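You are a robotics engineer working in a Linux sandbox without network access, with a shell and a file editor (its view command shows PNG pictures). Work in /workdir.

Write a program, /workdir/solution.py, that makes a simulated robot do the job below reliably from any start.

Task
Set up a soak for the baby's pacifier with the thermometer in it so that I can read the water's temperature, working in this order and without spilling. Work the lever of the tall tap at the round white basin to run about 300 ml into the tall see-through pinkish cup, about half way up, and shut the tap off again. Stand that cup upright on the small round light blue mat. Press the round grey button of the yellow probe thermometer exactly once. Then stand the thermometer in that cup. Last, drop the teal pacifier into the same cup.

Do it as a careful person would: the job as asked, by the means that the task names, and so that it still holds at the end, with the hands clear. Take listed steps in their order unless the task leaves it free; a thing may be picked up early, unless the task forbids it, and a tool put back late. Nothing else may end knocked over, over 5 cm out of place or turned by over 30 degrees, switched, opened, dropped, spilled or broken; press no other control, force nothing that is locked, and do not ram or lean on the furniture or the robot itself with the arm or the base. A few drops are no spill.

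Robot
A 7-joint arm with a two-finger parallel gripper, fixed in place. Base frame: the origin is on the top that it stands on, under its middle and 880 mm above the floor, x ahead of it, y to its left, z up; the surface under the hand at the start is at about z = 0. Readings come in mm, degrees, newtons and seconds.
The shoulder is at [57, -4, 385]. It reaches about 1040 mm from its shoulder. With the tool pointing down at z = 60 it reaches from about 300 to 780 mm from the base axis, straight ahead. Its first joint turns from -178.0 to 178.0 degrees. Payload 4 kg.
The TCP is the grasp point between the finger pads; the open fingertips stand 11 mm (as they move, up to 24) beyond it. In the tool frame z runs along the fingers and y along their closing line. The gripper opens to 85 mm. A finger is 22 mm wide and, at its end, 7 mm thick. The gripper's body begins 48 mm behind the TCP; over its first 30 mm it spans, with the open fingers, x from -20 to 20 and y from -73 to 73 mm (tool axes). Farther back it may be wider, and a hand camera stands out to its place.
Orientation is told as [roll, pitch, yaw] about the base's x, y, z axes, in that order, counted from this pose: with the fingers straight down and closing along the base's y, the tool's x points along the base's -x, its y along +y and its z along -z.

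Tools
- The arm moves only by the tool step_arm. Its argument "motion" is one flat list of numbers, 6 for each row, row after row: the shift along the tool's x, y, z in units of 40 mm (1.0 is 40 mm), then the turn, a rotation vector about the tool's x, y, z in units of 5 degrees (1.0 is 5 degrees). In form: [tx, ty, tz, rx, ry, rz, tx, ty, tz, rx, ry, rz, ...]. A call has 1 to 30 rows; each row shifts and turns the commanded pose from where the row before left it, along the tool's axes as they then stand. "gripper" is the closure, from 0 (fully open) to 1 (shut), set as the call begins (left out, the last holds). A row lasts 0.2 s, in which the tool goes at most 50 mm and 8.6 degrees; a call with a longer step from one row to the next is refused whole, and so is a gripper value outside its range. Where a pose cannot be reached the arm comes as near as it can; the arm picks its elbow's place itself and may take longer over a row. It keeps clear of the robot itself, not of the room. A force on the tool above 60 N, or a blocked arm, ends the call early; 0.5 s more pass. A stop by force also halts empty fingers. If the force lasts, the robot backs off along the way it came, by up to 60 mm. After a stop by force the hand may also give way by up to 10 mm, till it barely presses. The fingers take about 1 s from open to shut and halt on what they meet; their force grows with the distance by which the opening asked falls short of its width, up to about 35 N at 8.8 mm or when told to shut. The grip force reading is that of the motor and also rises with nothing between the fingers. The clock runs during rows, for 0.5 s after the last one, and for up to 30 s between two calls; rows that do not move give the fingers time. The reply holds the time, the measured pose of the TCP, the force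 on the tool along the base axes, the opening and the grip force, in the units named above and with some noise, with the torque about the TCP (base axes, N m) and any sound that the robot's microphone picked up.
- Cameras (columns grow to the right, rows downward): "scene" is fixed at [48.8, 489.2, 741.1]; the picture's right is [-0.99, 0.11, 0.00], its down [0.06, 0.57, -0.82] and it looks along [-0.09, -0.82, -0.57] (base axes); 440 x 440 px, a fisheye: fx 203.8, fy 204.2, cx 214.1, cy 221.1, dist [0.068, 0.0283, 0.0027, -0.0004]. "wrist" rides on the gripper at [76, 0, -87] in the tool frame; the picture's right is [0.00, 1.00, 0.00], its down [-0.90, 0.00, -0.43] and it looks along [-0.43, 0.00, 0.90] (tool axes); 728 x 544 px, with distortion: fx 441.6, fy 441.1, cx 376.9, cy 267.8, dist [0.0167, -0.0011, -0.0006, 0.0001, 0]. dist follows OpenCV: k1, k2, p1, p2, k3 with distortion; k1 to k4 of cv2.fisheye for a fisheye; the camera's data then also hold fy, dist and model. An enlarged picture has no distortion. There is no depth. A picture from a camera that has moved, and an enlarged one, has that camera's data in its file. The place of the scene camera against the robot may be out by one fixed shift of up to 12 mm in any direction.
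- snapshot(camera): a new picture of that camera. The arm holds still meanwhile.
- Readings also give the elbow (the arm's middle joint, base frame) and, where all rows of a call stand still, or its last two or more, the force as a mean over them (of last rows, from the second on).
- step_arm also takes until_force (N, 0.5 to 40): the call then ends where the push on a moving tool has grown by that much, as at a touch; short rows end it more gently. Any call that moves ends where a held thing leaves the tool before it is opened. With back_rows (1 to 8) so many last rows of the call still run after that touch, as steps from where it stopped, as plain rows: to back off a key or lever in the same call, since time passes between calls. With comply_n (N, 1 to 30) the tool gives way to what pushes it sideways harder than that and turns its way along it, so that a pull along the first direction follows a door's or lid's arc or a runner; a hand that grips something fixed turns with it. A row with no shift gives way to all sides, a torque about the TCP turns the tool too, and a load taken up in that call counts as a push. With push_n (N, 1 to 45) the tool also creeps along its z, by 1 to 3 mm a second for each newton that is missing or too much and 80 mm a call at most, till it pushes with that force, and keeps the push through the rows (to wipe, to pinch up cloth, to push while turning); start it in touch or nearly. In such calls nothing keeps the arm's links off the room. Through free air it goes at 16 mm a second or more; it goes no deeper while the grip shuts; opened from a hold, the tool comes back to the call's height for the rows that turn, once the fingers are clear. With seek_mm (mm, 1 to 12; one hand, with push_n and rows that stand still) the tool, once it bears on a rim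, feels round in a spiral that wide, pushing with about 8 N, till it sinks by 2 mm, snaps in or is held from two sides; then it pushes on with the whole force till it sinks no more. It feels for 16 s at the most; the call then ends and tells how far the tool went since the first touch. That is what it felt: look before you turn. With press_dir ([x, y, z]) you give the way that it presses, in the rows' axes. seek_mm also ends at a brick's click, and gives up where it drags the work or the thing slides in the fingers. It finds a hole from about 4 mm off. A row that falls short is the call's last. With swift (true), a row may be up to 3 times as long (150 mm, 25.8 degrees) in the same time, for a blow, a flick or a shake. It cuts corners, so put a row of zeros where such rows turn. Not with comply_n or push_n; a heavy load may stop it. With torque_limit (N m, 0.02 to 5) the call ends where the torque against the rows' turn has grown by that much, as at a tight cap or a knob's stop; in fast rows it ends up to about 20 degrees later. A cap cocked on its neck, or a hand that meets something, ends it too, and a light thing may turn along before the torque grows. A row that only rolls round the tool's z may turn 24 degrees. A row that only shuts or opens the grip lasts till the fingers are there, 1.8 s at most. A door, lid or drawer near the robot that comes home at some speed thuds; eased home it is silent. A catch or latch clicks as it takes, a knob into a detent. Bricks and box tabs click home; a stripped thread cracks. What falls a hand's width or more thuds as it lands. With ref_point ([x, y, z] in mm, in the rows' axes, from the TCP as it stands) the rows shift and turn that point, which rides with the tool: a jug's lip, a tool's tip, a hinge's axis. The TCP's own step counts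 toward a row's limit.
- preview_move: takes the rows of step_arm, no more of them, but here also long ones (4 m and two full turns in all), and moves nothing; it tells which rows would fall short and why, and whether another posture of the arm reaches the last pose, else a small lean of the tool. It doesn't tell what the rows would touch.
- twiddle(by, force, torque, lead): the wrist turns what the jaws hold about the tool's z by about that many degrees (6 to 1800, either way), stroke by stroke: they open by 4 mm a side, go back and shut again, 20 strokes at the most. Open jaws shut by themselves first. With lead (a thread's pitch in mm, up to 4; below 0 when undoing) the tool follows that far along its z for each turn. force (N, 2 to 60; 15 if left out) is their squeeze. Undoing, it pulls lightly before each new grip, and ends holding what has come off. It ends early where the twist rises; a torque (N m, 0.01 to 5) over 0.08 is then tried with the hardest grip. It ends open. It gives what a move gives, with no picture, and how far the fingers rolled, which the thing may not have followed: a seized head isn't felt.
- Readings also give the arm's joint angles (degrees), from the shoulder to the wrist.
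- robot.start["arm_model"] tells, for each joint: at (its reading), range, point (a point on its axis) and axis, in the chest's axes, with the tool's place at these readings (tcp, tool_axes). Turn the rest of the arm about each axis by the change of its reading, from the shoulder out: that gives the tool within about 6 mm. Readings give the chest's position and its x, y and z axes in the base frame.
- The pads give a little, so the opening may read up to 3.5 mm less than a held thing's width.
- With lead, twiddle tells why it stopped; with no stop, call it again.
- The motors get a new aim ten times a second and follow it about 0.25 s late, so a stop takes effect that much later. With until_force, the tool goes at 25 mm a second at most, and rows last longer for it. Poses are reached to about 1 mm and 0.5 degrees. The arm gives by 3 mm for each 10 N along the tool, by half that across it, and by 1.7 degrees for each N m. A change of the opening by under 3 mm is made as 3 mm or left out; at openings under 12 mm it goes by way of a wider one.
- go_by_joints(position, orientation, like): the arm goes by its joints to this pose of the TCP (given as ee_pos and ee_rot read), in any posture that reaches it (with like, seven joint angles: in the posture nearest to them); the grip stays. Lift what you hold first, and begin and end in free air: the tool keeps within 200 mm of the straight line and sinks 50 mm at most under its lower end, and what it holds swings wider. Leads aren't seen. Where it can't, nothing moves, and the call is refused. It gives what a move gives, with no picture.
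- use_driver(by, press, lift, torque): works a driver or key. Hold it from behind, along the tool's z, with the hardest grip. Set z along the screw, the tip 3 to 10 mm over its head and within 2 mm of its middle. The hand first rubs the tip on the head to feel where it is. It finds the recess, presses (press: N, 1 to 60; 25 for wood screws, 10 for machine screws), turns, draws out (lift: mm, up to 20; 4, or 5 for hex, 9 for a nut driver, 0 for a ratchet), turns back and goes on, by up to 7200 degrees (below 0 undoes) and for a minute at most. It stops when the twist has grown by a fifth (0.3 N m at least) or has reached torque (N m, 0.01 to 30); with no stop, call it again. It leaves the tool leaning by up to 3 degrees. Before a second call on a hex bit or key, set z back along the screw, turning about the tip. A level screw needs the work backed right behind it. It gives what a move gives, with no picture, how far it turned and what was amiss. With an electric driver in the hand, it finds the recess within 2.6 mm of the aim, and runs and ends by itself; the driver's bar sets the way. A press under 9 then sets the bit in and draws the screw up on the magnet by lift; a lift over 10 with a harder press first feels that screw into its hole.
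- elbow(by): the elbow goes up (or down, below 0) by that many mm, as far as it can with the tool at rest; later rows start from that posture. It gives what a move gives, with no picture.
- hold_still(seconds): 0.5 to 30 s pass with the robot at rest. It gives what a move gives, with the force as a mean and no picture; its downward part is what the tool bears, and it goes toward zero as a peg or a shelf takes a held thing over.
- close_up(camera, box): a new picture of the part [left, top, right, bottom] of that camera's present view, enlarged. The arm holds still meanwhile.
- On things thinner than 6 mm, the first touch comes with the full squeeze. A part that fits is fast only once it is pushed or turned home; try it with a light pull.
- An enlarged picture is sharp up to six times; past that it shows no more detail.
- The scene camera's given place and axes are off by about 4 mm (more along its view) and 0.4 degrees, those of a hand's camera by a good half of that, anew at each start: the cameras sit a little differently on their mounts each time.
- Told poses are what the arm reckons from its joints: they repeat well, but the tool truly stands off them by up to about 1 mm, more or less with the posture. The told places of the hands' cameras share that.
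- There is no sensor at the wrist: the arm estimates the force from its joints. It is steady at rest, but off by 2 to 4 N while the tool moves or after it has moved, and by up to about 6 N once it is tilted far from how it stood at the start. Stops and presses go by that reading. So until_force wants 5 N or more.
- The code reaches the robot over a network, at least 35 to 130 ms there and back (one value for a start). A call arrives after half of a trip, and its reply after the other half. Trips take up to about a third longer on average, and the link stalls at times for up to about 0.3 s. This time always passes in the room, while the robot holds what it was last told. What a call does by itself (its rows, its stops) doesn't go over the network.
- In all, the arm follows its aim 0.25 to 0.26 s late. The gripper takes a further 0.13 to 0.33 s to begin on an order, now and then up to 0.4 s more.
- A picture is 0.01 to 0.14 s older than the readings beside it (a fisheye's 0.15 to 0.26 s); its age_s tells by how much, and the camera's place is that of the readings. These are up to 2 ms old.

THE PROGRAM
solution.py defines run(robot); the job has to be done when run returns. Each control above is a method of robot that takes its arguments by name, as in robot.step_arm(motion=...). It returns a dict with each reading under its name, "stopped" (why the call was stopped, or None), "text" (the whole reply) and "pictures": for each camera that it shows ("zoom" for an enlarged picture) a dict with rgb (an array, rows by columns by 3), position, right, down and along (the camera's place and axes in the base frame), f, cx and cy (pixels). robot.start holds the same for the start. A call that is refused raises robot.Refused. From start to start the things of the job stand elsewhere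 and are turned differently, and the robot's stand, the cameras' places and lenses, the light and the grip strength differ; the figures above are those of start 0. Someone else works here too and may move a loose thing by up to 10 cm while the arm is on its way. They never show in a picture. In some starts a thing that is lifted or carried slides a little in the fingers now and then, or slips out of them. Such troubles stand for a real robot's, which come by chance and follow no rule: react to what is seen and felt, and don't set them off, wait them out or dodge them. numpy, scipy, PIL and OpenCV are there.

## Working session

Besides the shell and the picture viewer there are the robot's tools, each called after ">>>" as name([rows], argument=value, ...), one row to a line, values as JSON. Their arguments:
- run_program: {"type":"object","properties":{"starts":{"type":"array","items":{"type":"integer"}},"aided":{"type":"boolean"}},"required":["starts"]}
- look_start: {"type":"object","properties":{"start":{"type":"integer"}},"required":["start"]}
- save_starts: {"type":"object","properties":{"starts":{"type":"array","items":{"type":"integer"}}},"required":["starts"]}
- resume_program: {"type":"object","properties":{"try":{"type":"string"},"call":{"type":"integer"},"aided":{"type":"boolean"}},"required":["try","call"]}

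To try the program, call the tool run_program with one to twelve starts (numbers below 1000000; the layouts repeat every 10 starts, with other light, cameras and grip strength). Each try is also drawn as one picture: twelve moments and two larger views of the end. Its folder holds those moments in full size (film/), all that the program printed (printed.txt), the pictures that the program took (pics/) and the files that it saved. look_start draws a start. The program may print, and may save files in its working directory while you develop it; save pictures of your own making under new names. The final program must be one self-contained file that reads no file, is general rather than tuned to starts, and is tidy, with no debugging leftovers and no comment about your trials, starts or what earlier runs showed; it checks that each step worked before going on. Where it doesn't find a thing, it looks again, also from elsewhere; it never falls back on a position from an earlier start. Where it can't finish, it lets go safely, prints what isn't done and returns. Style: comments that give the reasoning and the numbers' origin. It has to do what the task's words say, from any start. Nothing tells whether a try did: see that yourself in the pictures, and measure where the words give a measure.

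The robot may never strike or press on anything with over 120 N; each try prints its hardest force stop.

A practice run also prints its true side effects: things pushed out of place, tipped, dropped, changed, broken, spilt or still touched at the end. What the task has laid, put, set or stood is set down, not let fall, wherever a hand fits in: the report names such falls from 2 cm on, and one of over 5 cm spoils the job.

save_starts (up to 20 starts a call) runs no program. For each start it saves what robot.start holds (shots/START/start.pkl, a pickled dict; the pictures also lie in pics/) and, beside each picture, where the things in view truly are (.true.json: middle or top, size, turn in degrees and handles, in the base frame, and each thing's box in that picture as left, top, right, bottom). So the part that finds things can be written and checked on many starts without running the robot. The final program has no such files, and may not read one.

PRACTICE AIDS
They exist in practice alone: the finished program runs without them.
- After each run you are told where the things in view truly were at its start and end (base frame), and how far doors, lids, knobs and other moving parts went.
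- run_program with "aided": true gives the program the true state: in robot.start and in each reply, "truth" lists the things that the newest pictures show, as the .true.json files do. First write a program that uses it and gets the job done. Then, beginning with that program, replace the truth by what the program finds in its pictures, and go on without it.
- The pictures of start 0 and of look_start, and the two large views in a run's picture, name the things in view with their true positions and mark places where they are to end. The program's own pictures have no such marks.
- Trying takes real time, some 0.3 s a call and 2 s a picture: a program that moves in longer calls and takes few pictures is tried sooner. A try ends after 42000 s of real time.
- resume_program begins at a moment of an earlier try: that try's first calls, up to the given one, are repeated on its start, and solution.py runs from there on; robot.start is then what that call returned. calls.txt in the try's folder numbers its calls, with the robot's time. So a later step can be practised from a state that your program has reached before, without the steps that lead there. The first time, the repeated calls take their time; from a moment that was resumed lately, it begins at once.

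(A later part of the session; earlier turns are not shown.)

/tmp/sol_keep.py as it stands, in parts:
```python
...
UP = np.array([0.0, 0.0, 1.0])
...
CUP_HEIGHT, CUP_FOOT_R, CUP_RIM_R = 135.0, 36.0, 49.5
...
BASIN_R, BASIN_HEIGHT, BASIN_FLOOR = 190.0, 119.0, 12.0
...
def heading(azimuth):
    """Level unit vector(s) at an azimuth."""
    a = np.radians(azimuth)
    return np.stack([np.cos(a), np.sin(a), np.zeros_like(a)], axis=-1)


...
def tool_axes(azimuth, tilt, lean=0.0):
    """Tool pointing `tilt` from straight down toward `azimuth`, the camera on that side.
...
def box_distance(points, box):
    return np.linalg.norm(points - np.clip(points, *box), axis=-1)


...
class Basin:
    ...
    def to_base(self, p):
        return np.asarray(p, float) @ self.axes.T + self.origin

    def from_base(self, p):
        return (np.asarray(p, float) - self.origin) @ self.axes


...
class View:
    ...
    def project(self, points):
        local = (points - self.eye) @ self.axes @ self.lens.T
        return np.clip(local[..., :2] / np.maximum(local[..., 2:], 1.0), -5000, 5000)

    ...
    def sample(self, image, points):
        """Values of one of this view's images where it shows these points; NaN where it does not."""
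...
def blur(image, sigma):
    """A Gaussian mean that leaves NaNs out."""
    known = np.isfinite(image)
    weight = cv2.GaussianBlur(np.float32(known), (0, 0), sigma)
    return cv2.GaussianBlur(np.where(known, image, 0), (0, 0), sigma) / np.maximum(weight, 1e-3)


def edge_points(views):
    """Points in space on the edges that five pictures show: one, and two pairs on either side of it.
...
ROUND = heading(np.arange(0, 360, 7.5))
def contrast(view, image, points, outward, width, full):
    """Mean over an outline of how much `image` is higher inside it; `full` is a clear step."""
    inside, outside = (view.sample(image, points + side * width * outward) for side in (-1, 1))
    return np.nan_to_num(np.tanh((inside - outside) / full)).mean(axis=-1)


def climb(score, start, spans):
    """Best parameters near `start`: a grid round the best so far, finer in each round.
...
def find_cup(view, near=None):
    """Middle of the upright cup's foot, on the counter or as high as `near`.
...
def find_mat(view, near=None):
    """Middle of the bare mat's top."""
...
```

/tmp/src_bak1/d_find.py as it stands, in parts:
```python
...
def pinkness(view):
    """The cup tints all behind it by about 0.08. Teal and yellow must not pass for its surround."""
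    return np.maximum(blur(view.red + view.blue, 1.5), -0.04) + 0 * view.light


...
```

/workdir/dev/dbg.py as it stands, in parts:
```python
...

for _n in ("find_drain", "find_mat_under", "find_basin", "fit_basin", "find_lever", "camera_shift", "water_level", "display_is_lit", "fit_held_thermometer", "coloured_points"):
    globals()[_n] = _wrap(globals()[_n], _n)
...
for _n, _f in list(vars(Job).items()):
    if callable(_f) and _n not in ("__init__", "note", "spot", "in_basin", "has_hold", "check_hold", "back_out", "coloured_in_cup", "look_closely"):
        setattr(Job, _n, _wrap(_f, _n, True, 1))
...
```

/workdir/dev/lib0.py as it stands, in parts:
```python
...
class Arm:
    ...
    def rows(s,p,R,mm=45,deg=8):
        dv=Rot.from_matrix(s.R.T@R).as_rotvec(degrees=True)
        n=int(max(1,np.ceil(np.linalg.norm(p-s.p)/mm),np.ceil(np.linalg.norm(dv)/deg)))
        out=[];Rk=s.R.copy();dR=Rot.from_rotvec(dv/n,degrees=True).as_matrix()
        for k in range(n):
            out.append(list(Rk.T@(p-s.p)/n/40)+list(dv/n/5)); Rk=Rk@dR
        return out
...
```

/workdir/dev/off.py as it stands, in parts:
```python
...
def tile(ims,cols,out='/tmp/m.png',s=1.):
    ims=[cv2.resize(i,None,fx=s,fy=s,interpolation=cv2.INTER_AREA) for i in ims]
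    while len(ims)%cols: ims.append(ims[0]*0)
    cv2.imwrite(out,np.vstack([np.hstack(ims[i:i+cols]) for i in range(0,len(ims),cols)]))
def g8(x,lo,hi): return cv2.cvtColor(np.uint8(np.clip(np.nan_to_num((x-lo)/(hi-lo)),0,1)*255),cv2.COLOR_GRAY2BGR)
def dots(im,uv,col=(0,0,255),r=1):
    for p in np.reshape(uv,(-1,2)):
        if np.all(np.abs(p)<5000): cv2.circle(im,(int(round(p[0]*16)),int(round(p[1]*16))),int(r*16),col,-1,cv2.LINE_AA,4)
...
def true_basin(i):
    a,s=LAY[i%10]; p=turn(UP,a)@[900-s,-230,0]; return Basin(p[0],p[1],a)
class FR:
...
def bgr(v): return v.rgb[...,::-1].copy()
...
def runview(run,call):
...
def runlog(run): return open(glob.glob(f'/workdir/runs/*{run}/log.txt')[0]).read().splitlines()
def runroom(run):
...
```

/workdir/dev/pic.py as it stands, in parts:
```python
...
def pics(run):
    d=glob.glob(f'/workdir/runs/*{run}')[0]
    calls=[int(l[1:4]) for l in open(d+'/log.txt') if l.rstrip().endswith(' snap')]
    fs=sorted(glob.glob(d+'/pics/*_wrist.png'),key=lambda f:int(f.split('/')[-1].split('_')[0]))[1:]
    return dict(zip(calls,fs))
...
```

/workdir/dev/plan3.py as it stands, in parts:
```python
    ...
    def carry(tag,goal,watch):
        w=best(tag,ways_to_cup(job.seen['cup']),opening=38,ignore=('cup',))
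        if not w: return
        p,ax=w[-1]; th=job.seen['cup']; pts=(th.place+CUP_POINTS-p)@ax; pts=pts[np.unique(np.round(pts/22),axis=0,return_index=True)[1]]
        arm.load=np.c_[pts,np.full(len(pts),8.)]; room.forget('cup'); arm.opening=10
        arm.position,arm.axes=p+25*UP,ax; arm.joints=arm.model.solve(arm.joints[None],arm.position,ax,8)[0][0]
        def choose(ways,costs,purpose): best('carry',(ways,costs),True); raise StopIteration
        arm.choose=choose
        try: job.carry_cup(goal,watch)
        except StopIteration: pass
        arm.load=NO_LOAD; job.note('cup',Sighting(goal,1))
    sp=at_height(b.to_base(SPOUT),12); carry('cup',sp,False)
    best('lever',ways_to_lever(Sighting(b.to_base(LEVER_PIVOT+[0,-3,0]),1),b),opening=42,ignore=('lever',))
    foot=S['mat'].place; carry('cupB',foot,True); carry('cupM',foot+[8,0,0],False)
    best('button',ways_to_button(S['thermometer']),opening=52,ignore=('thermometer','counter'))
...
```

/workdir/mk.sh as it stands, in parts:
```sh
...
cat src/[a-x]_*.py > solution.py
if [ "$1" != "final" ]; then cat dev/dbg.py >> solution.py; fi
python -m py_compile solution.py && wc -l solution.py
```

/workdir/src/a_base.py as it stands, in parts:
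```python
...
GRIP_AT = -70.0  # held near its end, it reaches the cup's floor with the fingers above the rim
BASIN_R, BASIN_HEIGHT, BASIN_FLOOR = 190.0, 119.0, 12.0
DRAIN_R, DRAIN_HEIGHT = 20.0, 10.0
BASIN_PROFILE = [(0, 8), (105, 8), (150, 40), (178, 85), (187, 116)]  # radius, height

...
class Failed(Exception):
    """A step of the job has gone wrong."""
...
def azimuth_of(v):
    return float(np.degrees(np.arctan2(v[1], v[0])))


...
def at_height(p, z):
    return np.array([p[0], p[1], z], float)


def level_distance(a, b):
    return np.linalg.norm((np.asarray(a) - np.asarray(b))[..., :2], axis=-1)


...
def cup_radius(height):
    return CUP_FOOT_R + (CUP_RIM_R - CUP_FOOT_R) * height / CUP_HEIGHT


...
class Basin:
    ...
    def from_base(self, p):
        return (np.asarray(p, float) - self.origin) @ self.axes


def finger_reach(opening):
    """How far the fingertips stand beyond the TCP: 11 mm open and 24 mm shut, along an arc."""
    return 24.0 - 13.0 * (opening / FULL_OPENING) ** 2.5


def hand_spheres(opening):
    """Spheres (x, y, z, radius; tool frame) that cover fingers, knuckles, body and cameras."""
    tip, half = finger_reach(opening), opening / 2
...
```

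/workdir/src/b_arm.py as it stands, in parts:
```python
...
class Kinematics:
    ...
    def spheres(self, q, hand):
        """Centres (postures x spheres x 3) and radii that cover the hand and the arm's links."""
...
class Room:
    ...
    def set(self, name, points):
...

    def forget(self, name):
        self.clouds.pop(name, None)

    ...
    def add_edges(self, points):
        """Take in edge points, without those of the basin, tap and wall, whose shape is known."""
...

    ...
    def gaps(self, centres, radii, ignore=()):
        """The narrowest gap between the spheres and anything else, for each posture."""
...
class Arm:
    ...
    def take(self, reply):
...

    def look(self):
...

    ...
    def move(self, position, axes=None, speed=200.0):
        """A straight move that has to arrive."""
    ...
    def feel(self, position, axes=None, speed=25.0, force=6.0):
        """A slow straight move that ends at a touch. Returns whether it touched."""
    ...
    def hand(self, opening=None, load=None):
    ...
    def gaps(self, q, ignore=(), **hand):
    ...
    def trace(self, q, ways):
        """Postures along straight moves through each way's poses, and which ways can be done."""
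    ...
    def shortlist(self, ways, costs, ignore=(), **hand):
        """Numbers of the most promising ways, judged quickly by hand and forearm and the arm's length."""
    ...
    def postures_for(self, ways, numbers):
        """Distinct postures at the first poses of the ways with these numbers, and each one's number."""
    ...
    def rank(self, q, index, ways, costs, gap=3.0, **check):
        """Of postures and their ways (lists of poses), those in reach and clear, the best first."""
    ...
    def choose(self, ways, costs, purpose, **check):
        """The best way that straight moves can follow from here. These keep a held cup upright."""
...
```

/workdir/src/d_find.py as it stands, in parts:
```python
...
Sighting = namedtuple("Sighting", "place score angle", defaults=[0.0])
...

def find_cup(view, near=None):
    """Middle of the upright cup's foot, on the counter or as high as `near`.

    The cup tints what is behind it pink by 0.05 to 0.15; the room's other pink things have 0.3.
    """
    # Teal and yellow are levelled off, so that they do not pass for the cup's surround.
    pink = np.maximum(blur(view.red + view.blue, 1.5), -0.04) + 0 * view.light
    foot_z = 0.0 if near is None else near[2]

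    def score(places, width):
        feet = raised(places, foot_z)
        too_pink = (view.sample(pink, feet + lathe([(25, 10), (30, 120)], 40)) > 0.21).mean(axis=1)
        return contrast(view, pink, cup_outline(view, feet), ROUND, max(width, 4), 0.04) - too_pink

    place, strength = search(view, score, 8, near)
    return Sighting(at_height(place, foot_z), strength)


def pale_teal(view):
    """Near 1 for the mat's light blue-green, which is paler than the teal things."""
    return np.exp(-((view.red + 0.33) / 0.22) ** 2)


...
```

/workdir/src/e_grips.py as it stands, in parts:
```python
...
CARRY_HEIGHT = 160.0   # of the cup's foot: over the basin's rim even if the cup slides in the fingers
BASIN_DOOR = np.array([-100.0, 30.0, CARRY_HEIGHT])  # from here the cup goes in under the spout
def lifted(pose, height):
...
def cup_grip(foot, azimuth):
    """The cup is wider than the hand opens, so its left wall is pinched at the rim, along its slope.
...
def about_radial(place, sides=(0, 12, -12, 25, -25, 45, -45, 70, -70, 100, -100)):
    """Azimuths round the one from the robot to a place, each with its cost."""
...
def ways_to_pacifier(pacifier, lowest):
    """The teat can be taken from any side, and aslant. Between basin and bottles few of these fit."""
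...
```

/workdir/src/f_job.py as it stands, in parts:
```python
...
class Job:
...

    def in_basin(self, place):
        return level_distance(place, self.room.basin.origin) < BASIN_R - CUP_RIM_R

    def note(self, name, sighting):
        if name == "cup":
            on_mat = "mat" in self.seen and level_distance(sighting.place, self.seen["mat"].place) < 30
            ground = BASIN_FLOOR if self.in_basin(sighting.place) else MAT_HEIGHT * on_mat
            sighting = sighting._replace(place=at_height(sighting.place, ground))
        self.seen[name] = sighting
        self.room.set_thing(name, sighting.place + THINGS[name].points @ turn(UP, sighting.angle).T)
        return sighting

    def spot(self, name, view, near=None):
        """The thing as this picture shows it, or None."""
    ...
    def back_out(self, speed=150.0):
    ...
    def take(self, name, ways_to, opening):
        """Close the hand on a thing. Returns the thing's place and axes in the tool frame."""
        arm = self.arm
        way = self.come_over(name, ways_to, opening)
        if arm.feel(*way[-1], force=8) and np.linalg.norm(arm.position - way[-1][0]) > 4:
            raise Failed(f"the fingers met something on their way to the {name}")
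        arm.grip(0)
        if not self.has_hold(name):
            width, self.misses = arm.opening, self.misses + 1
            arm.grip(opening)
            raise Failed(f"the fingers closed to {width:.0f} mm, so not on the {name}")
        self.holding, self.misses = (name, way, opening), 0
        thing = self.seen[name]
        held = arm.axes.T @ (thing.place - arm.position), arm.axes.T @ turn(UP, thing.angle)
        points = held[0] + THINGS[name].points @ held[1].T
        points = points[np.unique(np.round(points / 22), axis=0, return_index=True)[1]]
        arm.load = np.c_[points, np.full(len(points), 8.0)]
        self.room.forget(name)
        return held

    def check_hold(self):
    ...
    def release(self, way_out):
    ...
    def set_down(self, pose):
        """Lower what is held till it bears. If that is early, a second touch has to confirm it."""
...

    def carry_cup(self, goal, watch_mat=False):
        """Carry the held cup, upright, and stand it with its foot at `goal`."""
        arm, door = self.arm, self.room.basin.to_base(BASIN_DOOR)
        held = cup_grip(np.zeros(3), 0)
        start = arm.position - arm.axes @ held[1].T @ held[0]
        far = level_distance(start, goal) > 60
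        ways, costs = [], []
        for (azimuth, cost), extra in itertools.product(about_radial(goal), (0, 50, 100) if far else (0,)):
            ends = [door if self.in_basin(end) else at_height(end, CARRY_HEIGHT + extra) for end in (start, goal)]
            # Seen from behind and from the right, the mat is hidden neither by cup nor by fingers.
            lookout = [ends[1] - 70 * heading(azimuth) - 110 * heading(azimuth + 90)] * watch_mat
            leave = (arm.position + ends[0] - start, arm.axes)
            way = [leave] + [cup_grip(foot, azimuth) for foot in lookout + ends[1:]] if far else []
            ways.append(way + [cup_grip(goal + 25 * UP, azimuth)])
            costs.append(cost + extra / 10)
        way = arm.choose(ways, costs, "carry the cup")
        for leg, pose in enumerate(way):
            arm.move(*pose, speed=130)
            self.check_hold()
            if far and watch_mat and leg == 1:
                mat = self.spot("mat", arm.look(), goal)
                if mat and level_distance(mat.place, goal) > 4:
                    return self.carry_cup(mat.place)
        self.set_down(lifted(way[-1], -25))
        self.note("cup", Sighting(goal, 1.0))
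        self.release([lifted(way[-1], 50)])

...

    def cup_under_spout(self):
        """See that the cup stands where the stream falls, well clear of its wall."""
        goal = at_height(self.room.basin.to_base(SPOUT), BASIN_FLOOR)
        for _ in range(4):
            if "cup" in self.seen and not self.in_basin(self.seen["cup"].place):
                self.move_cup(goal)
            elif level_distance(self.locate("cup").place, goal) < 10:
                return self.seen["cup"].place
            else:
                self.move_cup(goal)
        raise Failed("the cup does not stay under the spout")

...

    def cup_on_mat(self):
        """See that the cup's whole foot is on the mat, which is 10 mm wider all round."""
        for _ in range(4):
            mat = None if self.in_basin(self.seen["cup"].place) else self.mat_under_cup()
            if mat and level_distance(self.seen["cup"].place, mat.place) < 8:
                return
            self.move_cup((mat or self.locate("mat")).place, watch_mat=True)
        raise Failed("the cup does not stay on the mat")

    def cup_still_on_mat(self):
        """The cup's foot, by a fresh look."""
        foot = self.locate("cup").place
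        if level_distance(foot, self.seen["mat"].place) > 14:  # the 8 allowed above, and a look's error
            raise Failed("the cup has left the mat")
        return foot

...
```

View /tmp/m.png

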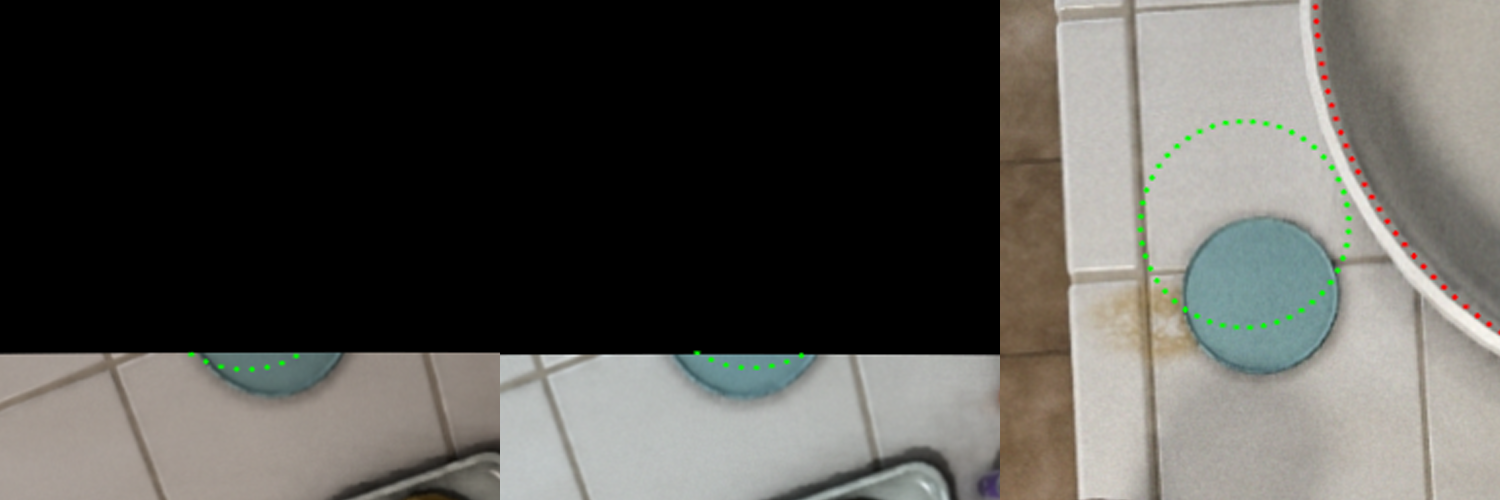

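```bash
cd /workdir; cat shots/*/pics/*.true.json | grep -o '"name": "[^"]*"' | sort | uniq -c; cat > dev/m7.py <<'E'
exec(open('/workdir/dev/off.py').read())
ims=[]
for run,i in (('019_start117',7),('019_start119',9),('019_start118',8),('019_start113',3)):
    room,V=runroom(run); b=room.basin
    V=V+[runview(run,c) for c in pics(run) if c<14 and c>3]
    arc=heading(np.arange(100,250,2.))
    print(run,'fit',b.origin,b.azimuth,'true',true_basin(i).origin)
    tb=true_basin(i)
    R=np.arange(178,204,1.);Z=np.arange(104,128,2.)
    S=np.zeros((len(Z),len(R)))
    for a,z in enumerate(Z):
        for c,r in enumerate(R):
            vals=[v.sample(v.light,tb.to_base((r-1.2)*arc+z*UP))-v.sample(v.light,tb.to_base((r+1.2)*arc+z*UP)) for v in V]
            S[a,c]=np.nanmean(np.tanh(np.array(vals)/.1))
    for sg in (1,-1):
        a,c=np.unravel_index(np.argmax(sg*S),S.shape); print('   edge',sg,'R',R[c],'z',Z[a],round(S[a,c],2))
    mat=max((find_mat(v) for v in V),key=lambda s:s.score)
    c=[int(l[1:4]) for l in runlog(run) if 'find_mat S' in l][-1]; v=runview(run,c); im=bgr(v)
    dots(im,v.project(tb.to_base(BASIN_R*heading(np.arange(0,360,2.))+119*UP)),(0,0,255),.7); dots(im,v.project(mat.place+115*UP+47.5*ROUND),(0,255,0),.7)
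    ims.append(im)
tile(ims,2)
E
python dev/m7.py
```

```text
      2 "name": "automatic soap dispenser"
     12 "name": "battery cover"
      2 "name": "battery"
      4 "name": "dental retainer"
     40 "name": "drip mat"
      6 "name": "electric toothbrush start button"
      2 "name": "electric toothbrush"
      2 "name": "face wash tube lid"
      2 "name": "face wash tube"
      8 "name": "gold bangle"
      8 "name": "jewelry dish"
      4 "name": "lens solution bottle lid"
      8 "name": "lens solution bottle"
     40 "name": "measuring cup"
     38 "name": "pacifier"
     36 "name": "probe thermometer start button"
     40 "name": "probe thermometer"
      2 "name": "rechargeable battery"
      8 "name": "silver brooch"
      2 "name": "toothbrush charger plug"
     12 "name": "toothpaste tube lid"
     24 "name": "toothpaste tube"
     10 "name": "ultrasonic cleaner lid"
      2 "name": "ultrasonic cleaner plug"
      8 "name": "ultrasonic cleaner start button"
     12 "name": "worn toothbrush head"
019_start117 fit [797.8 471.2   0. ] 45.8 true [799.  473.8   0. ]
   edge 1 R 195.0 z 110.0 0.84
   edge -1 R 184.0 z 106.0 -0.52
019_start119 fit [ 897.5 -226.8    0. ] 1.0 true [ 900. -230.    0.]
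   edge 1 R 198.0 z 116.0 0.45
   edge -1 R 192.0 z 118.0 -0.4
019_start118 fit [ 798.8 -231.7    0. ] 1.1 true [ 800. -230.    0.]
   edge 1 R 195.0 z 112.0 0.83
   edge -1 R 184.0 z 110.0 -0.57
019_start113 fit [762.7 439.4   0. ] 45.2 true [763.7 438.4   0. ]
   edge 1 R 194.0 z 108.0 0.71
   edge -1 R 183.0 z 104.0 -0.55
```

View /tmp/m.png

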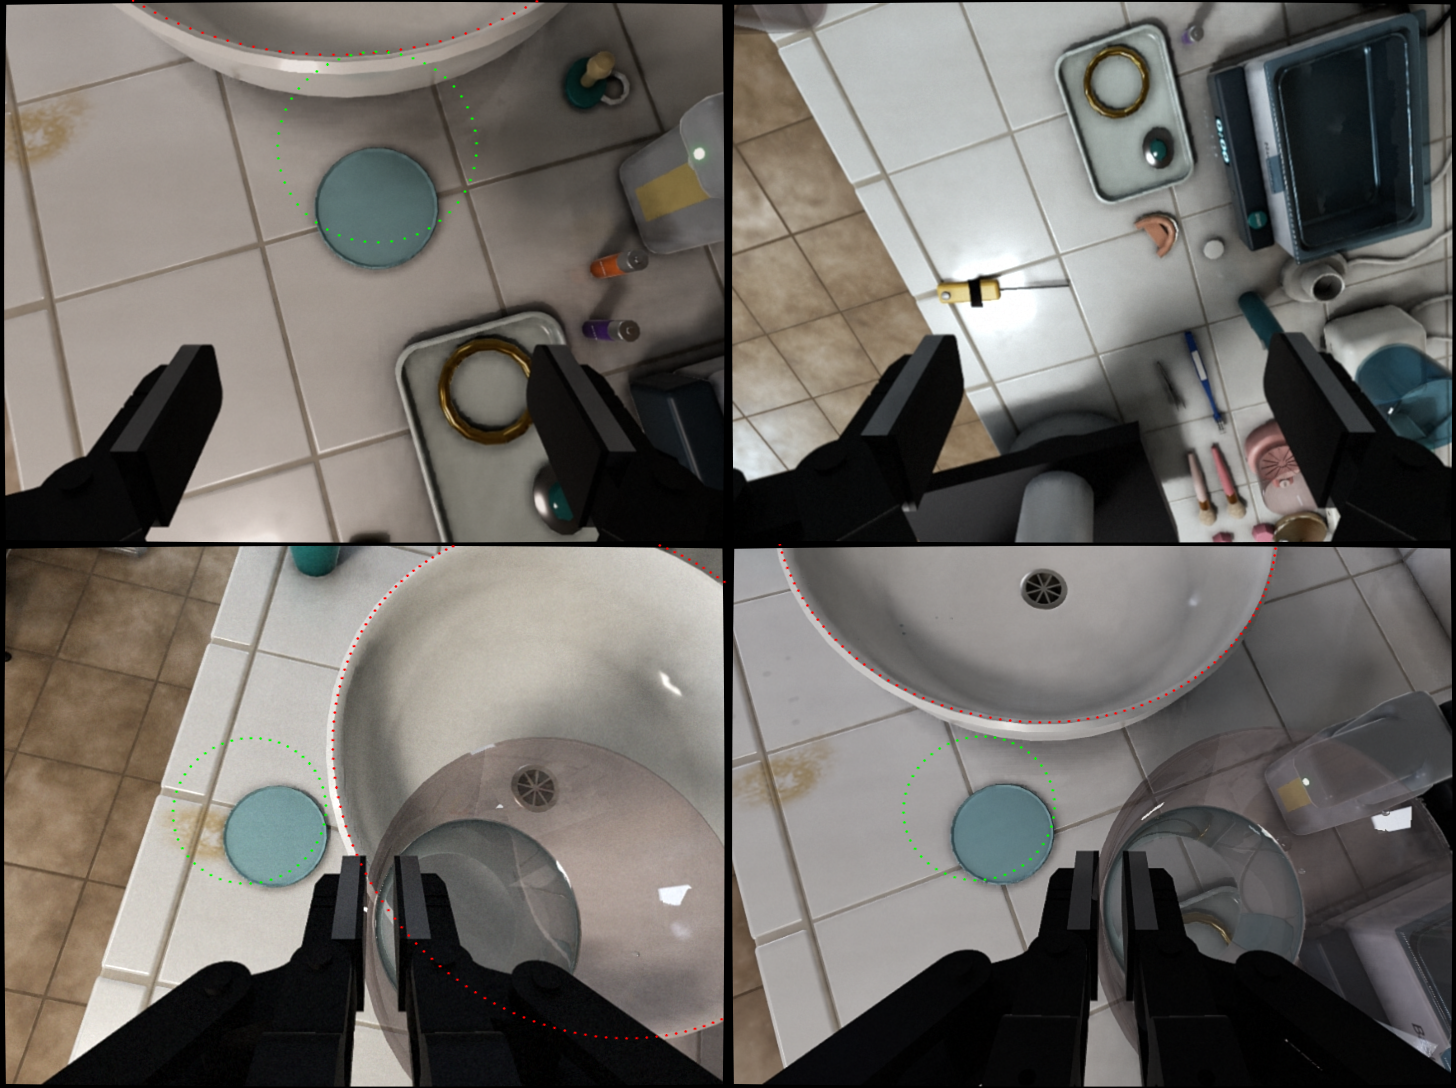

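```bash
cd /workdir; cat > dev/m8.py <<'E'
exec(open('/workdir/dev/off.py').read())
ims=[]
for run in ('017_start0','018_start101','018_start103','018_start104','018_start105','019_start110','019_start113','019_start116','019_start118'):
    L=runlog(run); k=[i for i,l in enumerate(L) if '> carry_cup' in l and 'True' in l][0]
    c=[int(l[1:4]) for l in L[k:] if 'find_mat S' in l][0]; v=runview(run,c); a=v.arm
    held=(44.5*heading(90)+127*UP, tool_axes(0,38,-5.7)); R=a.axes@held[1].T; foot=a.position-R@held[0]
    s=find_cup(v,foot); d=R.T@(s.place-foot)
    pink=np.maximum(blur(v.red+v.blue,1.5),-0.04)+0*v.light
    def score(rows,width):
        return contrast(v,pink,rows[:,None]+CUP_RIM_R*ROUND+CUP_HEIGHT*UP,ROUND,width,0.04)
    r,st=climb(score,foot,[8,8,8])
    print(run,'find_cup',d,round(s.score,2),'| rim3',R.T@(r-foot),round(st,2))
    im=bgr(v); dots(im,v.project(r+CUP_RIM_R*ROUND+CUP_HEIGHT*UP),(0,255,0),1.5); dots(im,v.project(r+CUP_FOOT_R*ROUND),(0,255,0),1.5); dots(im,v.project(foot+CUP_RIM_R*ROUND+CUP_HEIGHT*UP),(0,0,255),1.5)
    ims+= [im[150:,300:], g8(pink,-.05,.2)[150:,300:]]
tile(ims[:12],4,s=.85)
E
python dev/m8.py
```

```text
017_start0 find_cup [ 3.5  3.6 -0. ] 0.37 | rim3 [ 4.6 -1.7 -3.9] 0.36
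018_start101 find_cup [1.1 3.7 0. ] 0.37 | rim3 [ 2.3  0.5 -0.9] 0.38
018_start103 find_cup [ 5.3  2.5 -0. ] 0.34 | rim3 [ 7.7 -2.6 -5.6] 0.35
018_start104 find_cup [2.  2.7 0. ] 0.33 | rim3 [ 0.8  0.1 -1. ] 0.34
018_start105 find_cup [ 1.7  5.  -0. ] 0.37 | rim3 [ 1.8  0.9 -2.1] 0.39
019_start110 find_cup [3.2 3.2 0. ] 0.35 | rim3 [ 2.7  1.8 -3.5] 0.36
019_start113 find_cup [5.  3.9 0. ] 0.37 | rim3 [ 7.3 -1.7 -6.7] 0.37
019_start116 find_cup [ 1.5  2.5 -0. ] 0.37 | rim3 [-0.4  2.8 -0.1] 0.38
019_start118 find_cup [ 4.3  1.7 -0. ] 0.34 | rim3 [ 3.2 -0.1 -3. ] 0.36
```

View /tmp/m.png

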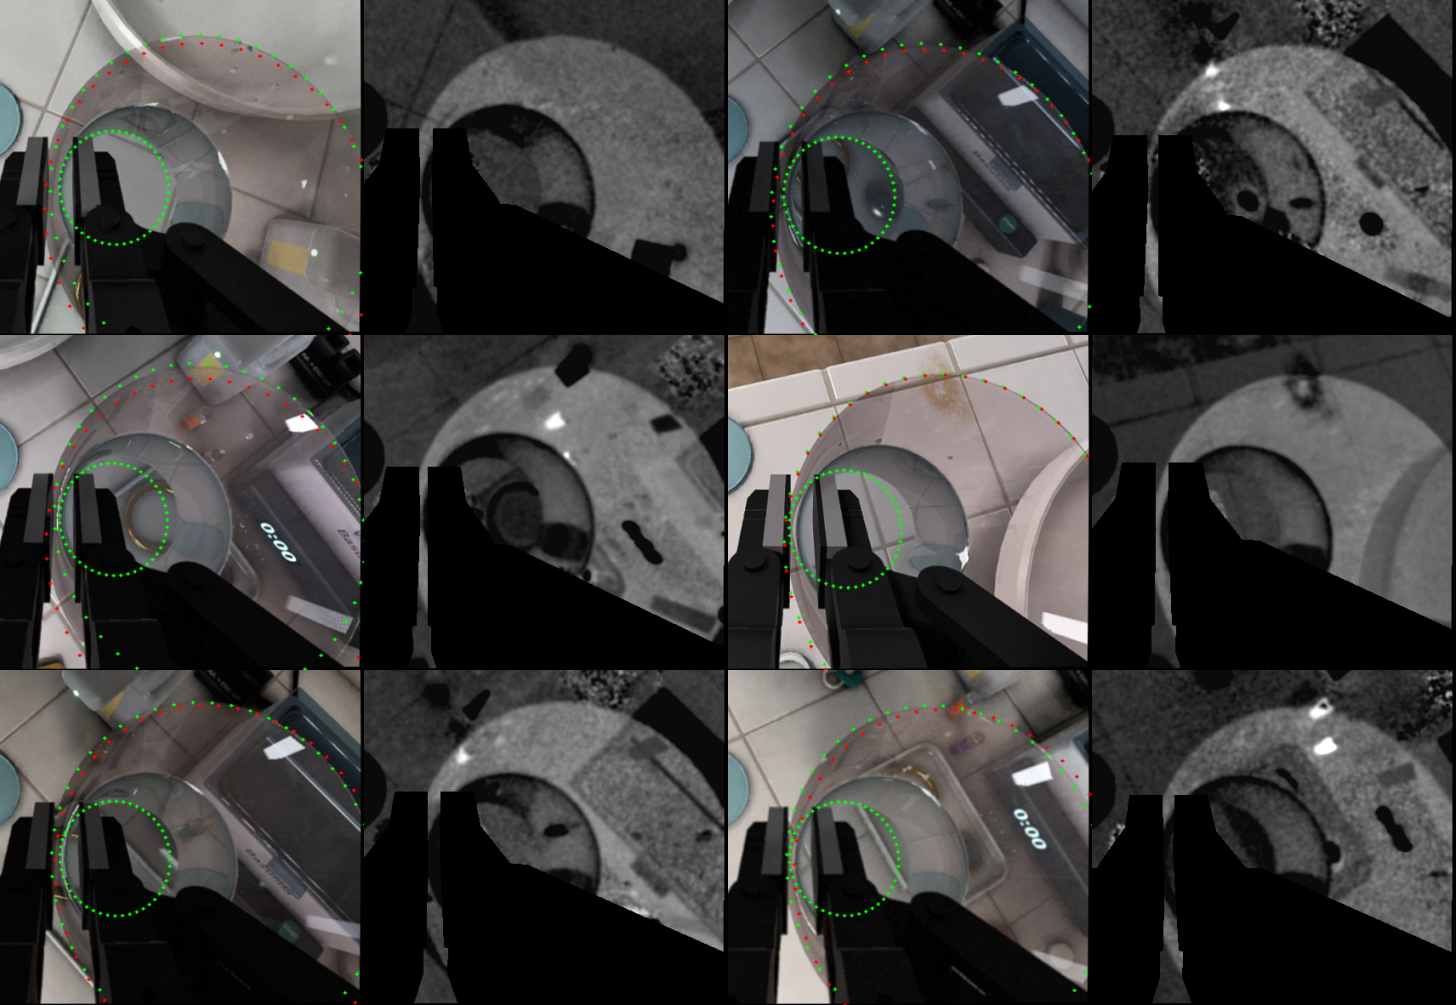

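```bash
cd /workdir; for r in 017_start0 018_start101 018_start103 018_start104 019_start110 019_start113 019_start118; do echo $r; grep -A200 "carry_cup.*True" runs/$r/log.txt | grep -m1 -B8 -A3 "> set_down" | grep "step\|set_down" | sed -e 's/stopped in row \([0-9]*\).*/T\1/' -e 's/  */ /g' | cut -c1-110 | tail -5; done; python - <<'E'
exec(open('/workdir/dev/off.py').read())
for run,i in (('019_start117',7),('019_start113',3)):
    V=[runview(run,c) for c in pics(run) if c>3 and c<41]+[runview(run,[int(l[1:4]) for l in runlog(run) if 'find_mat S' in l][-2])]
    arc=heading(np.arange(100,250,2.)); tb=true_basin(i)
    R=np.arange(130,200,2.);Z=np.arange(0,100,10.)
    S=np.array([[np.nanmean(np.tanh(np.array([v.sample(v.light,tb.to_base((r-1.5)*arc+z*UP))-v.sample(v.light,tb.to_base((r+1.5)*arc+z*UP)) for v in V])/.1)) for r in R] for z in Z])
    print(run,[(z,R[np.argmax(abs(s))],round(s[np.argmax(abs(s))],2)) for z,s in zip(Z,S)])
E
```

```text
017_start0
[105 214.2] step 8 p [609.4 8.3 286.9] w 8.8 F [ 1.7 -1.4 -0.6] 
[106 216.6] step 8 p [609.2 6.8 155.5] w 8.8 F [ 1.5 0.9 -0.5] 
[106 216.6] > set_down (([609.8 7.7 131. ], arr(3, 3)))
[107 219.5] step 12 {'until_force': 6} p [609.9 7.5 130.8] w 8.8 F [1. 1. 1.4] T11
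[108 221.1] step 2 {'gripper': 0.5529411764705883} p [609.8 7.5 130.6] w 38.4 F [1.4 0.7 4.3] 
018_start101
[124 256.5] step 8 p [ 561.4 -117.9 336.8] w 8.1 F [ 0. 3.2 -3.2] 
[125 259.3] step 11 p [ 562.2 -118.7 156. ] w 8.1 F [ 1.4 2.1 -1.3] 
[125 259.3] > set_down (([ 561.5 -117.9 131. ], arr(3, 3)))
[126 262.0] step 12 {'until_force': 6} p [ 561.3 -117.6 131.7] w 8.1 F [ 0.9 2.7 -0.5] T11
[127 264.0] step 2 {'gripper': 0.5529411764705883} p [ 561.5 -117.6 131.6] w 38.4 F [0.9 3.1 2.7] 
018_start103
[105 218.6] step 8 p [517. 409.9 286.9] w 7.2 F [-0.5 0.6 -4.7] 
[106 220.8] step 8 p [517.2 410.7 155.9] w 7.2 F [ 0. -0.3 -3.5] 
[106 220.8] > set_down (([516.9 410.2 131. ], arr(3, 3)))
[107 223.6] step 12 {'until_force': 6} p [516.7 410.6 132.6] w 7.2 F [-0.8 1.5 -3.2] T11
[108 225.4] step 2 {'gripper': 0.5529411764705883} p [517. 410.4 132.5] w 38.0 F [-2. 2.1 -2.4] 
018_start104
[108 230.3] step 8 p [473.5 53.2 286.6] w 8.5 F [-1.3 2.5 -1. ] 
[109 232.5] step 8 p [475.3 52.2 156.1] w 8.5 F [-1. 2.5 -0.7] 
[109 232.5] > set_down (([474.2 52.6 131. ], arr(3, 3)))
[110 235.3] step 12 {'until_force': 6} p [474.5 52.3 132.4] w 8.5 F [-1.2 1.5 -2. ] T11
[111 236.9] step 2 {'gripper': 0.5529411764705883} p [474.5 52.3 132.4] w 37.5 F [-0.9 1.6 0.4] 
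019_start110
[104 232.8] step 8 p [646.2 4.9 286.7] w 8.7 F [-1.5 -0.6 -4.1] 
[105 235.0] step 8 p [645.9 7. 155.9] w 8.7 F [-1.2 -0.4 -4. ] 
[105 235.0] > set_down (([645.7 6. 131. ], arr(3, 3)))
[106 237.7] step 12 {'until_force': 6} p [645. 5.6 131.5] w 8.7 F [-1.4 1.5 -3.4] T11
[107 239.3] step 2 {'gripper': 0.5529411764705883} p [645.3 5.6 131.6] w 38.1 F [-0.4 0.1 -0.1] 
019_start113
[107 239.1] step 8 p [507.3 409.1 288.6] w 7.2 F [ 1.1 -1.4 -1.6] 
[108 241.5] step 9 p [505.3 407.9 154.9] w 7.2 F [ 0.5 -1.7 -2.1] 
[108 241.5] > set_down (([505.8 408.6 131. ], arr(3, 3)))
[109 244.3] step 12 {'until_force': 6} p [505.5 409.3 132.1] w 7.2 F [ 1.6 -0.2 0.5] T11
[110 246.0] step 2 {'gripper': 0.5529411764705883} p [505.1 408.4 131.8] w 37.5 F [ 1.8 -0.5 2.4] 
019_start118
[104 230.2] step 8 p [695. 39.5 286.7] w 8.4 F [-1.3 -2.6 -2.1] 
[105 232.4] step 8 p [695.4 39.1 155.7] w 8.4 F [-2.4 -2.1 -3.8] 
[105 232.4] > set_down (([695.4 39.3 131. ], arr(3, 3)))
[106 235.2] step 12 {'until_force': 6} p [695. 38.6 131.6] w 8.4 F [-3.5 -2.3 -3.8] T11
[107 236.8] step 2 {'gripper': 0.5529411764705883} p [695.5 38.7 131.1] w 38.1 F [-1.4 -2.4 -2.1] 
019_start117 [(np.float64(0.0), np.float64(144.0), np.float32(-0.2)), (np.float64(10.0), np.float64(144.0), np.float32(-0.21)), (np.float64(20.0), np.float64(146.0), np.float32(-0.29)), (np.float64(30.0), np.float64(150.0), np.float32(-0.36)), (np.float64(40.0), np.float64(152.0), np.float32(-0.35)), (np.float64(50.0), np.float64(180.0), np.float32(0.36)), (np.float64(60.0), np.float64(182.0), np.float32(0.46)), (np.float64(70.0), np.float64(186.0), np.float32(0.54)), (np.float64(80.0), np.float64(190.0), np.float32(0.52)), (np.float64(90.0), np.float64(192.0), np.float32(0.56))]
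019_start113 [(np.float64(0.0), np.float64(178.0), np.float32(-0.2)), (np.float64(10.0), np.float64(142.0), np.float32(-0.21)), (np.float64(20.0), np.float64(146.0), np.float32(-0.28)), (np.float64(30.0), np.float64(148.0), np.float32(-0.33)), (np.float64(40.0), np.float64(152.0), np.float32(-0.3)), (np.float64(50.0), np.float64(178.0), np.float32(0.35)), (np.float64(60.0), np.float64(182.0), np.float32(0.39)), (np.float64(70.0), np.float64(184.0), np.float32(0.4)), (np.float64(80.0), np.float64(188.0), np.float32(0.46)), (np.float64(90.0), np.float64(190.0), np.float32(0.49))]
```

```bash
cd /workdir; python - <<'E'
def sub(f,a,b):
    s=open(f).read(); assert s.count(a)==1,(f,a,s.count(a)); open(f,'w').write(s.replace(a,b))
A,B,D,G,J='src/a_base.py','src/b_arm.py','src/d_find.py','src/e_grips.py','src/f_job.py'
sub(A,"BASIN_R, BASIN_HEIGHT, BASIN_FLOOR = 190.0, 119.0, 12.0","BASIN_R, BASIN_HEIGHT, BASIN_FLOOR = 195.0, 111.0, 12.0")
sub(A,"BASIN_PROFILE = [(0, 8), (105, 8), (150, 40), (178, 85), (187, 116)]  # radius, height",
"""# Radius and height, up the basin's inside and down its outside.
BASIN_PROFILE = [(0, 8), (105, 8), (150, 40), (178, 85), (184, 111), (195, 111), (181, 55), (145, 15)]""")
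sub(A,'''        return (np.asarray(p, float) - self.origin) @ self.axes
''','''        return (np.asarray(p, float) - self.origin) @ self.axes

    def holds(self, place):
        return level_distance(place, self.origin) < BASIN_R - CUP_RIM_R

    def beside(self, foot, gap):
        """`foot`; or, where a cup there would be within `gap` of the rim, the nearest place farther out."""
        least = 0.0 if self.holds(foot) else BASIN_R + cup_radius(BASIN_HEIGHT) + gap
        return foot + heading(azimuth_of(foot - self.origin)) * max(least - level_distance(foot, self.origin), 0)
''')
sub(D,'''def find_cup(view, near=None):
    """Middle of the upright cup's foot, on the counter or as high as `near`.

    The cup tints what is behind it pink by 0.05 to 0.15; the room's other pink things have 0.3.
    """
    # Teal and yellow are levelled off, so that they do not pass for the cup's surround.
    pink = np.maximum(blur(view.red + view.blue, 1.5), -0.04) + 0 * view.light
    foot_z = 0.0 if near is None else near[2]
''','''def pinkness(view):
    """The cup tints what is behind it pink by 0.05 to 0.15; the room's other pink things have 0.3.

    Teal and yellow are levelled off, so that they do not pass for the cup's surround.
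    """
    return np.maximum(blur(view.red + view.blue, 1.5), -0.04) + 0 * view.light


def find_cup(view, near=None):
    """Middle of the upright cup's foot, on the counter or as high as `near`."""
    pink, foot_z = pinkness(view), 0.0 if near is None else near[2]
''')
sub(D,'''def pale_teal(view):''','''def find_held_cup(view, foot):
    """The same for the cup in the hand, where 0.4 of its rim shows. A slide takes it ahead and down."""
    pink, rim = pinkness(view), CUP_RIM_R * ROUND + CUP_HEIGHT * UP
    place, strength = climb(lambda feet, width: contrast(view, pink, feet[:, None] + rim, ROUND, width, 0.04),
                            foot, [12, 12, 8])
    return Sighting(place, strength)


def pale_teal(view):''')
s=open(J).read()
s=s.replace('''    def in_basin(self, place):
        return level_distance(place, self.room.basin.origin) < BASIN_R - CUP_RIM_R

''','').replace("self.in_basin(","self.room.basin.holds(")
a=s.index('    def carry_cup(self'); b=s.index('    def cup_under_spout')
s=s[:a]+'''    def held_foot(self):
        """Where the held cup's foot is, if it hangs as it was meant to."""
        grip, axes = cup_grip(np.zeros(3), 0)
        return self.arm.position - self.arm.axes @ axes.T @ grip

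    def carry_cup(self, goal, watch_mat=False):
        """Carry the held cup, upright, to stand at `goal`; or as near to that as the basin's rim allows."""
        arm, basin, start = self.arm, self.room.basin, self.held_foot()
        stand, near = basin.beside(goal, 2), basin.beside(goal, 16)
        far = level_distance(start, goal) > 60
        ways, costs = [], []
        for (azimuth, cost), extra in itertools.product(about_radial(goal), (0, 50, 100) if far else (0,)):
            ends = [basin.to_base(BASIN_DOOR) if basin.holds(end) else at_height(end, CARRY_HEIGHT + extra)
                    for end in (start, near)]
            # Seen from behind and from the right, the mat is hidden neither by cup nor by fingers.
            lookout = [ends[1] - 70 * heading(azimuth) - 110 * heading(azimuth + 90)] * watch_mat
            leave = (arm.position + ends[0] - start, arm.axes)
            way = [leave] + [cup_grip(foot, azimuth) for foot in lookout + ends[1:]] if far else []
            ways.append(way + [cup_grip(near + 25 * UP, azimuth)])
            costs.append(cost + extra / 10)
        *way, (low, axes) = arm.choose(ways, costs, "carry the cup")
        for leg, pose in enumerate(way):
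            arm.move(*pose, speed=130)
            self.check_hold()
            if watch_mat and leg == 1:
                mat = self.spot("mat", arm.look(), goal)
                if mat and level_distance(mat.place, goal) > 4:
                    return self.carry_cup(mat.place)
        self.way_out = way[-1:]
        # The pinch draws the cup up to 8 mm along its wall, and it may have slid since.
        cup = find_held_cup(arm.look(), self.held_foot())
        low = low - at_height(cup.place - self.held_foot(), 0) * (cup.score > 0.2)
        if arm.feel(low, axes, force=8):
            raise Failed("the cup met something on its way down")
        inward = stand - near
        if inward.any() and arm.feel(low + inward, speed=10):  # the rim is nearer than it looked
            inward = at_height(arm.position - low, 0) - 4 * heading(azimuth_of(inward))
            arm.move(low + inward)
        self.set_down((low + inward - 25 * UP, axes))
        self.note("cup", Sighting(near + inward, 1.0))
        self.release([lifted((arm.position, axes), 75)])

    def move_cup(self, goal, watch_mat=False):
        arm = self.arm
        self.take("cup", ways_to_cup, 38)
        if "thermometer" not in self.seen:  # it stands in the cup and goes along
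            self.room.forget("thermometer")
        foot, up = self.seen["cup"].place, lifted((arm.position, arm.axes), 25)
        self.way_out = [up, (up[0] + self.room.basin.beside(foot, 16) - foot, up[1])]
        self.back_out(speed=60)
        self.check_hold()
        self.carry_cup(goal, watch_mat)

'''+s[b:]
open(J,'w').write(s)
sub(J,'''        """See that the cup's whole foot is on the mat, which is 10 mm wider all round."""
''','''        """See that the cup stands in the mat's middle, which leaves 10 mm free round its foot."""
''')
sub(J,"if mat and level_distance(self.seen[\"cup\"].place, mat.place) < 8:","if mat and self.off_mat() < 8:")
sub(J,'''    def cup_on_mat(self):''','''    def off_mat(self):
        """How far the cup is from its best place on the mat."""
        cup, mat = self.seen["cup"].place, self.seen["mat"].place
        return min(level_distance(cup, mat), 2 + level_distance(cup, self.room.basin.beside(mat, 0)))

    def cup_on_mat(self):''')
sub(J,'''        if level_distance(foot, self.seen["mat"].place) > 14:''','''        if self.off_mat() > 14:''')
sub(J,'''        points = points[np.unique(np.round(points / 22), axis=0, return_index=True)[1]]
        arm.load = np.c_[points, np.full(len(points), 8.0)]
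''','''        points = points[np.unique(np.round(points / 16), axis=0, return_index=True)[1]]
        arm.load = np.c_[points, np.full(len(points), 5.0)]
''')
sub('dev/dbg.py','"find_drain", ','"find_drain", "find_held_cup", ')
sub('dev/dbg.py','"in_basin", ','"held_foot", ')
sub('dev/plan3.py','pts/22','pts/16'); sub('dev/plan3.py','len(pts),8.)','len(pts),5.)')
sub('dev/plan3.py','p+25*UP,ax;','p+25*UP+b.beside(th.place,16)-th.place,ax;')
sub('dev/plan3.py',"job.note('cup',Sighting(goal,1))","job.note('cup',Sighting(b.beside(goal,2),1))")
sub('dev/plan3.py',"foot=S['mat'].place; carry('cupB',foot,True); carry('cupM',foot+[8,0,0],False)","foot=S['mat'].place; carry('cupB',foot,True); carry('cupM',foot,False); foot=job.seen['cup'].place")
E
./mk.sh; python dev/plan3.py
```

```text
1762 solution.py
10 cup #0 c0 g60 e105-106 | carry #0 c0 g19 e53-106 | lever #0 c0 g14 e54-77 | cupB #0 c0 g25 e53-53 | carry #3 c2 g19 e53-130 | cupM #1 c2 g60 e129-130 | carry #0 c0 g20 e127-130 | button #0 c0 g18 e139-140 | thermo #0 c0 g17 e127-128 | into #8 c3 g18 e124-132 | paci #1185 c12 g23 e102-108 | drop #15 c7 g17 e126-128
1 cup #0 c0 g60 e124-124 | carry #0 c0 g19 e81-124 | lever #0 c0 g14 e78-96 | cupB #1 c2 g25 e82-82 | carry #24 c9 g16 e82-118 | cupM #2 c2 g60 e135-135 | carry #2 c2 g20 e135-135 | button #0 c0 g60 e120-120 | thermo #0 c0 g60 e118-119 | into #10 c6 g18 e120-123 | paci #1697 c6 g24 e104-105 | drop #50 c1 g18 e95-101
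2 cup #0 c0 g60 e110-111 | carry #0 c0 g19 e42-111 | lever #0 c0 g14 e38-67 | cupB #0 c0 g25 e41-42 | carry #1 c5 g18 e42-121 | cupM #0 c0 g60 e117-117 | carry #0 c0 g20 e117-117 | button #0 c0 g23 e139-140 | thermo #3 c11 g17 e138-139 | into #0 c0 g15 e120-133 | paci #1220 c3 g26 e88-90 | drop #75 c7 g18 e73-79
3 cup #1 c2 g60 e115-116 | carry #0 c0 g19 e66-116 | lever #0 c0 g14 e70-90 | cupB #0 c0 g25 e66-66 | carry #0 c0 g13 e66-135 | cupM #0 c0 g46 e122-122 | carry #0 c0 g14 e123-123 | button #0 c0 g15 e122-122 | thermo #0 c0 g14 e106-107 | into #4 c2 g18 e125-133 | paci #1142 c3 g13 e5-10 | drop #70 c10 g18 e64-70
14 cup #0 c0 g60 e90-90 | carry #0 c0 g19 e53-90 | lever #0 c0 g14 e54-78 | cupB #0 c0 g25 e53-53 | carry #18 c6 g19 e53-136 | cupM #4 c3 g60 e131-132 | carry #4 c3 g20 e132-132 | button #6 c3 g24 e132-132 | thermo #0 c0 g16 e131-131 | into #10 c6 g18 e128-131 | paci #1582 c9 g15 e32-40 | drop #70 c10 g18 e120-126
5 cup #0 c0 g60 e133-134 | carry #0 c0 g19 e51-134 | lever #0 c0 g14 e57-80 | cupB #0 c0 g25 e50-50 | carry #12 c3 g17 e50-125 | cupM #1 c2 g50 e119-120 | carry #0 c0 g17 e117-120 | button #0 c0 g20 e135-135 | thermo #0 c0 g19 e119-120 | into #0 c0 g18 e122-132 | paci #861 c4 g26 e107-109 | drop #80 c4 g17 e59-65
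6 cup #0 c0 g60 e116-117 | carry #0 c0 g19 e81-117 | lever #0 c0 g14 e78-96 | cupB #1 c2 g25 e82-82 | carry #24 c9 g14 e82-123 | cupM #4 c3 g60 e134-135 | carry #4 c3 g20 e135-135 | button #24 c6 g33 e135-135 | thermo #0 c0 g47 e135-136 | into #10 c6 g18 e129-131 | paci #1157 c7 g15 e93-95 | drop #0 c0 g15 e120-126
17 cup #6 c6 g60 e66-67 | carry #0 c0 g19 e50-82 | lever #0 c0 g14 e57-80 | cupB #0 c0 g25 e50-50 | carry #6 c2 g15 e50-130 | cupM #0 c0 g33 e114-114 | carry #0 c0 g14 e117-117 | button #0 c0 g15 e116-117 | thermo #0 c0 g12 e99-100 | into #0 c0 g18 e119-129 | paci #1707 c6 g12 e41-45 | drop #75 c7 g18 e63-70
8 cup #2 c2 g60 e136-137 | carry #0 c0 g19 e81-137 | lever #0 c0 g14 e78-96 | cupB #1 c2 g25 e82-83 | carry #0 c0 g14 e82-124 | cupM #0 c0 g59 e112-113 | carry #0 c0 g14 e113-113 | button #1 c10 g19 e137-137 | thermo #4 c26 g14 e136-137 | into #0 c0 g10 e116-129 | paci #1300 c5 g27 e111-115 | drop #85 c1 g18 e84-89
9 cup #6 c6 g60 e80-81 | carry #0 c0 g19 e53-88 | lever #0 c0 g14 e54-78 | cupB #0 c0 g25 e53-53 | carry #12 c3 g15 e53-127 | cupM #0 c0 g27 e116-116 | carry #0 c0 g14 e119-119 | button #0 c0 g60 e136-136 | thermo #0 c0 g60 e127-128 | into #0 c0 g18 e120-130 | paci #1292 c4 g14 e16-24 | drop #0 c0 g18 e71-77
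```

```bash
cd /workdir; cat > dev/m9.py <<'E'
exec(open('/workdir/dev/off.py').read())
run='019_start113'
room,V=runroom(run)
vs=[runview(run,c) for c in (181,183,185,187,189)]
room.add_edges(edge_points([vs[i] for i in (0,1,3,2,4)]))
job=Job(FR(3)); arm=job.arm; arm.room=job.room=room; arm.joints=np.array([7,27,1,118,0,-4,-1.]); b=true_basin(3)
pa=job.note('pacifier',Sighting(np.array([767.5,72.1,26]),1,82))
ways,costs=ways_to_pacifier(pa,13); ck=dict(opening=32,ignore=('pacifier','counter'))
opts=list(itertools.product(range(-180, 180, 10), range(-20, 46, 5), (0, 10, -10, 20, -20)))
R=arm.rank(*arm.postures_for(ways,arm.shortlist(ways,costs,**ck)),ways,costs,**ck)
seen=set()
for k,q in R:
    if k in seen: continue
    seen.add(k); P,_=arm.trace(q[None],[ways[k]]); C,r=arm.model.spheres(P[0],arm.hand(opening=32)); L=b.from_base(C)
    tg=min((box_distance(L,((-322.5,-208,0),(-247.5,-133,110)))-r).min(),(box_distance(L,((-312,-208,0),(-258,-70,170)))-r).min())
    print(k,opts[k],'c%.1f g%.0f true%.0f'%(costs[k],arm.gaps(P[0],**ck).min(),tg),P[0,:,3].round())
    if len(seen)>14: break
E
python dev/m9.py
```

```text
(no output)
```

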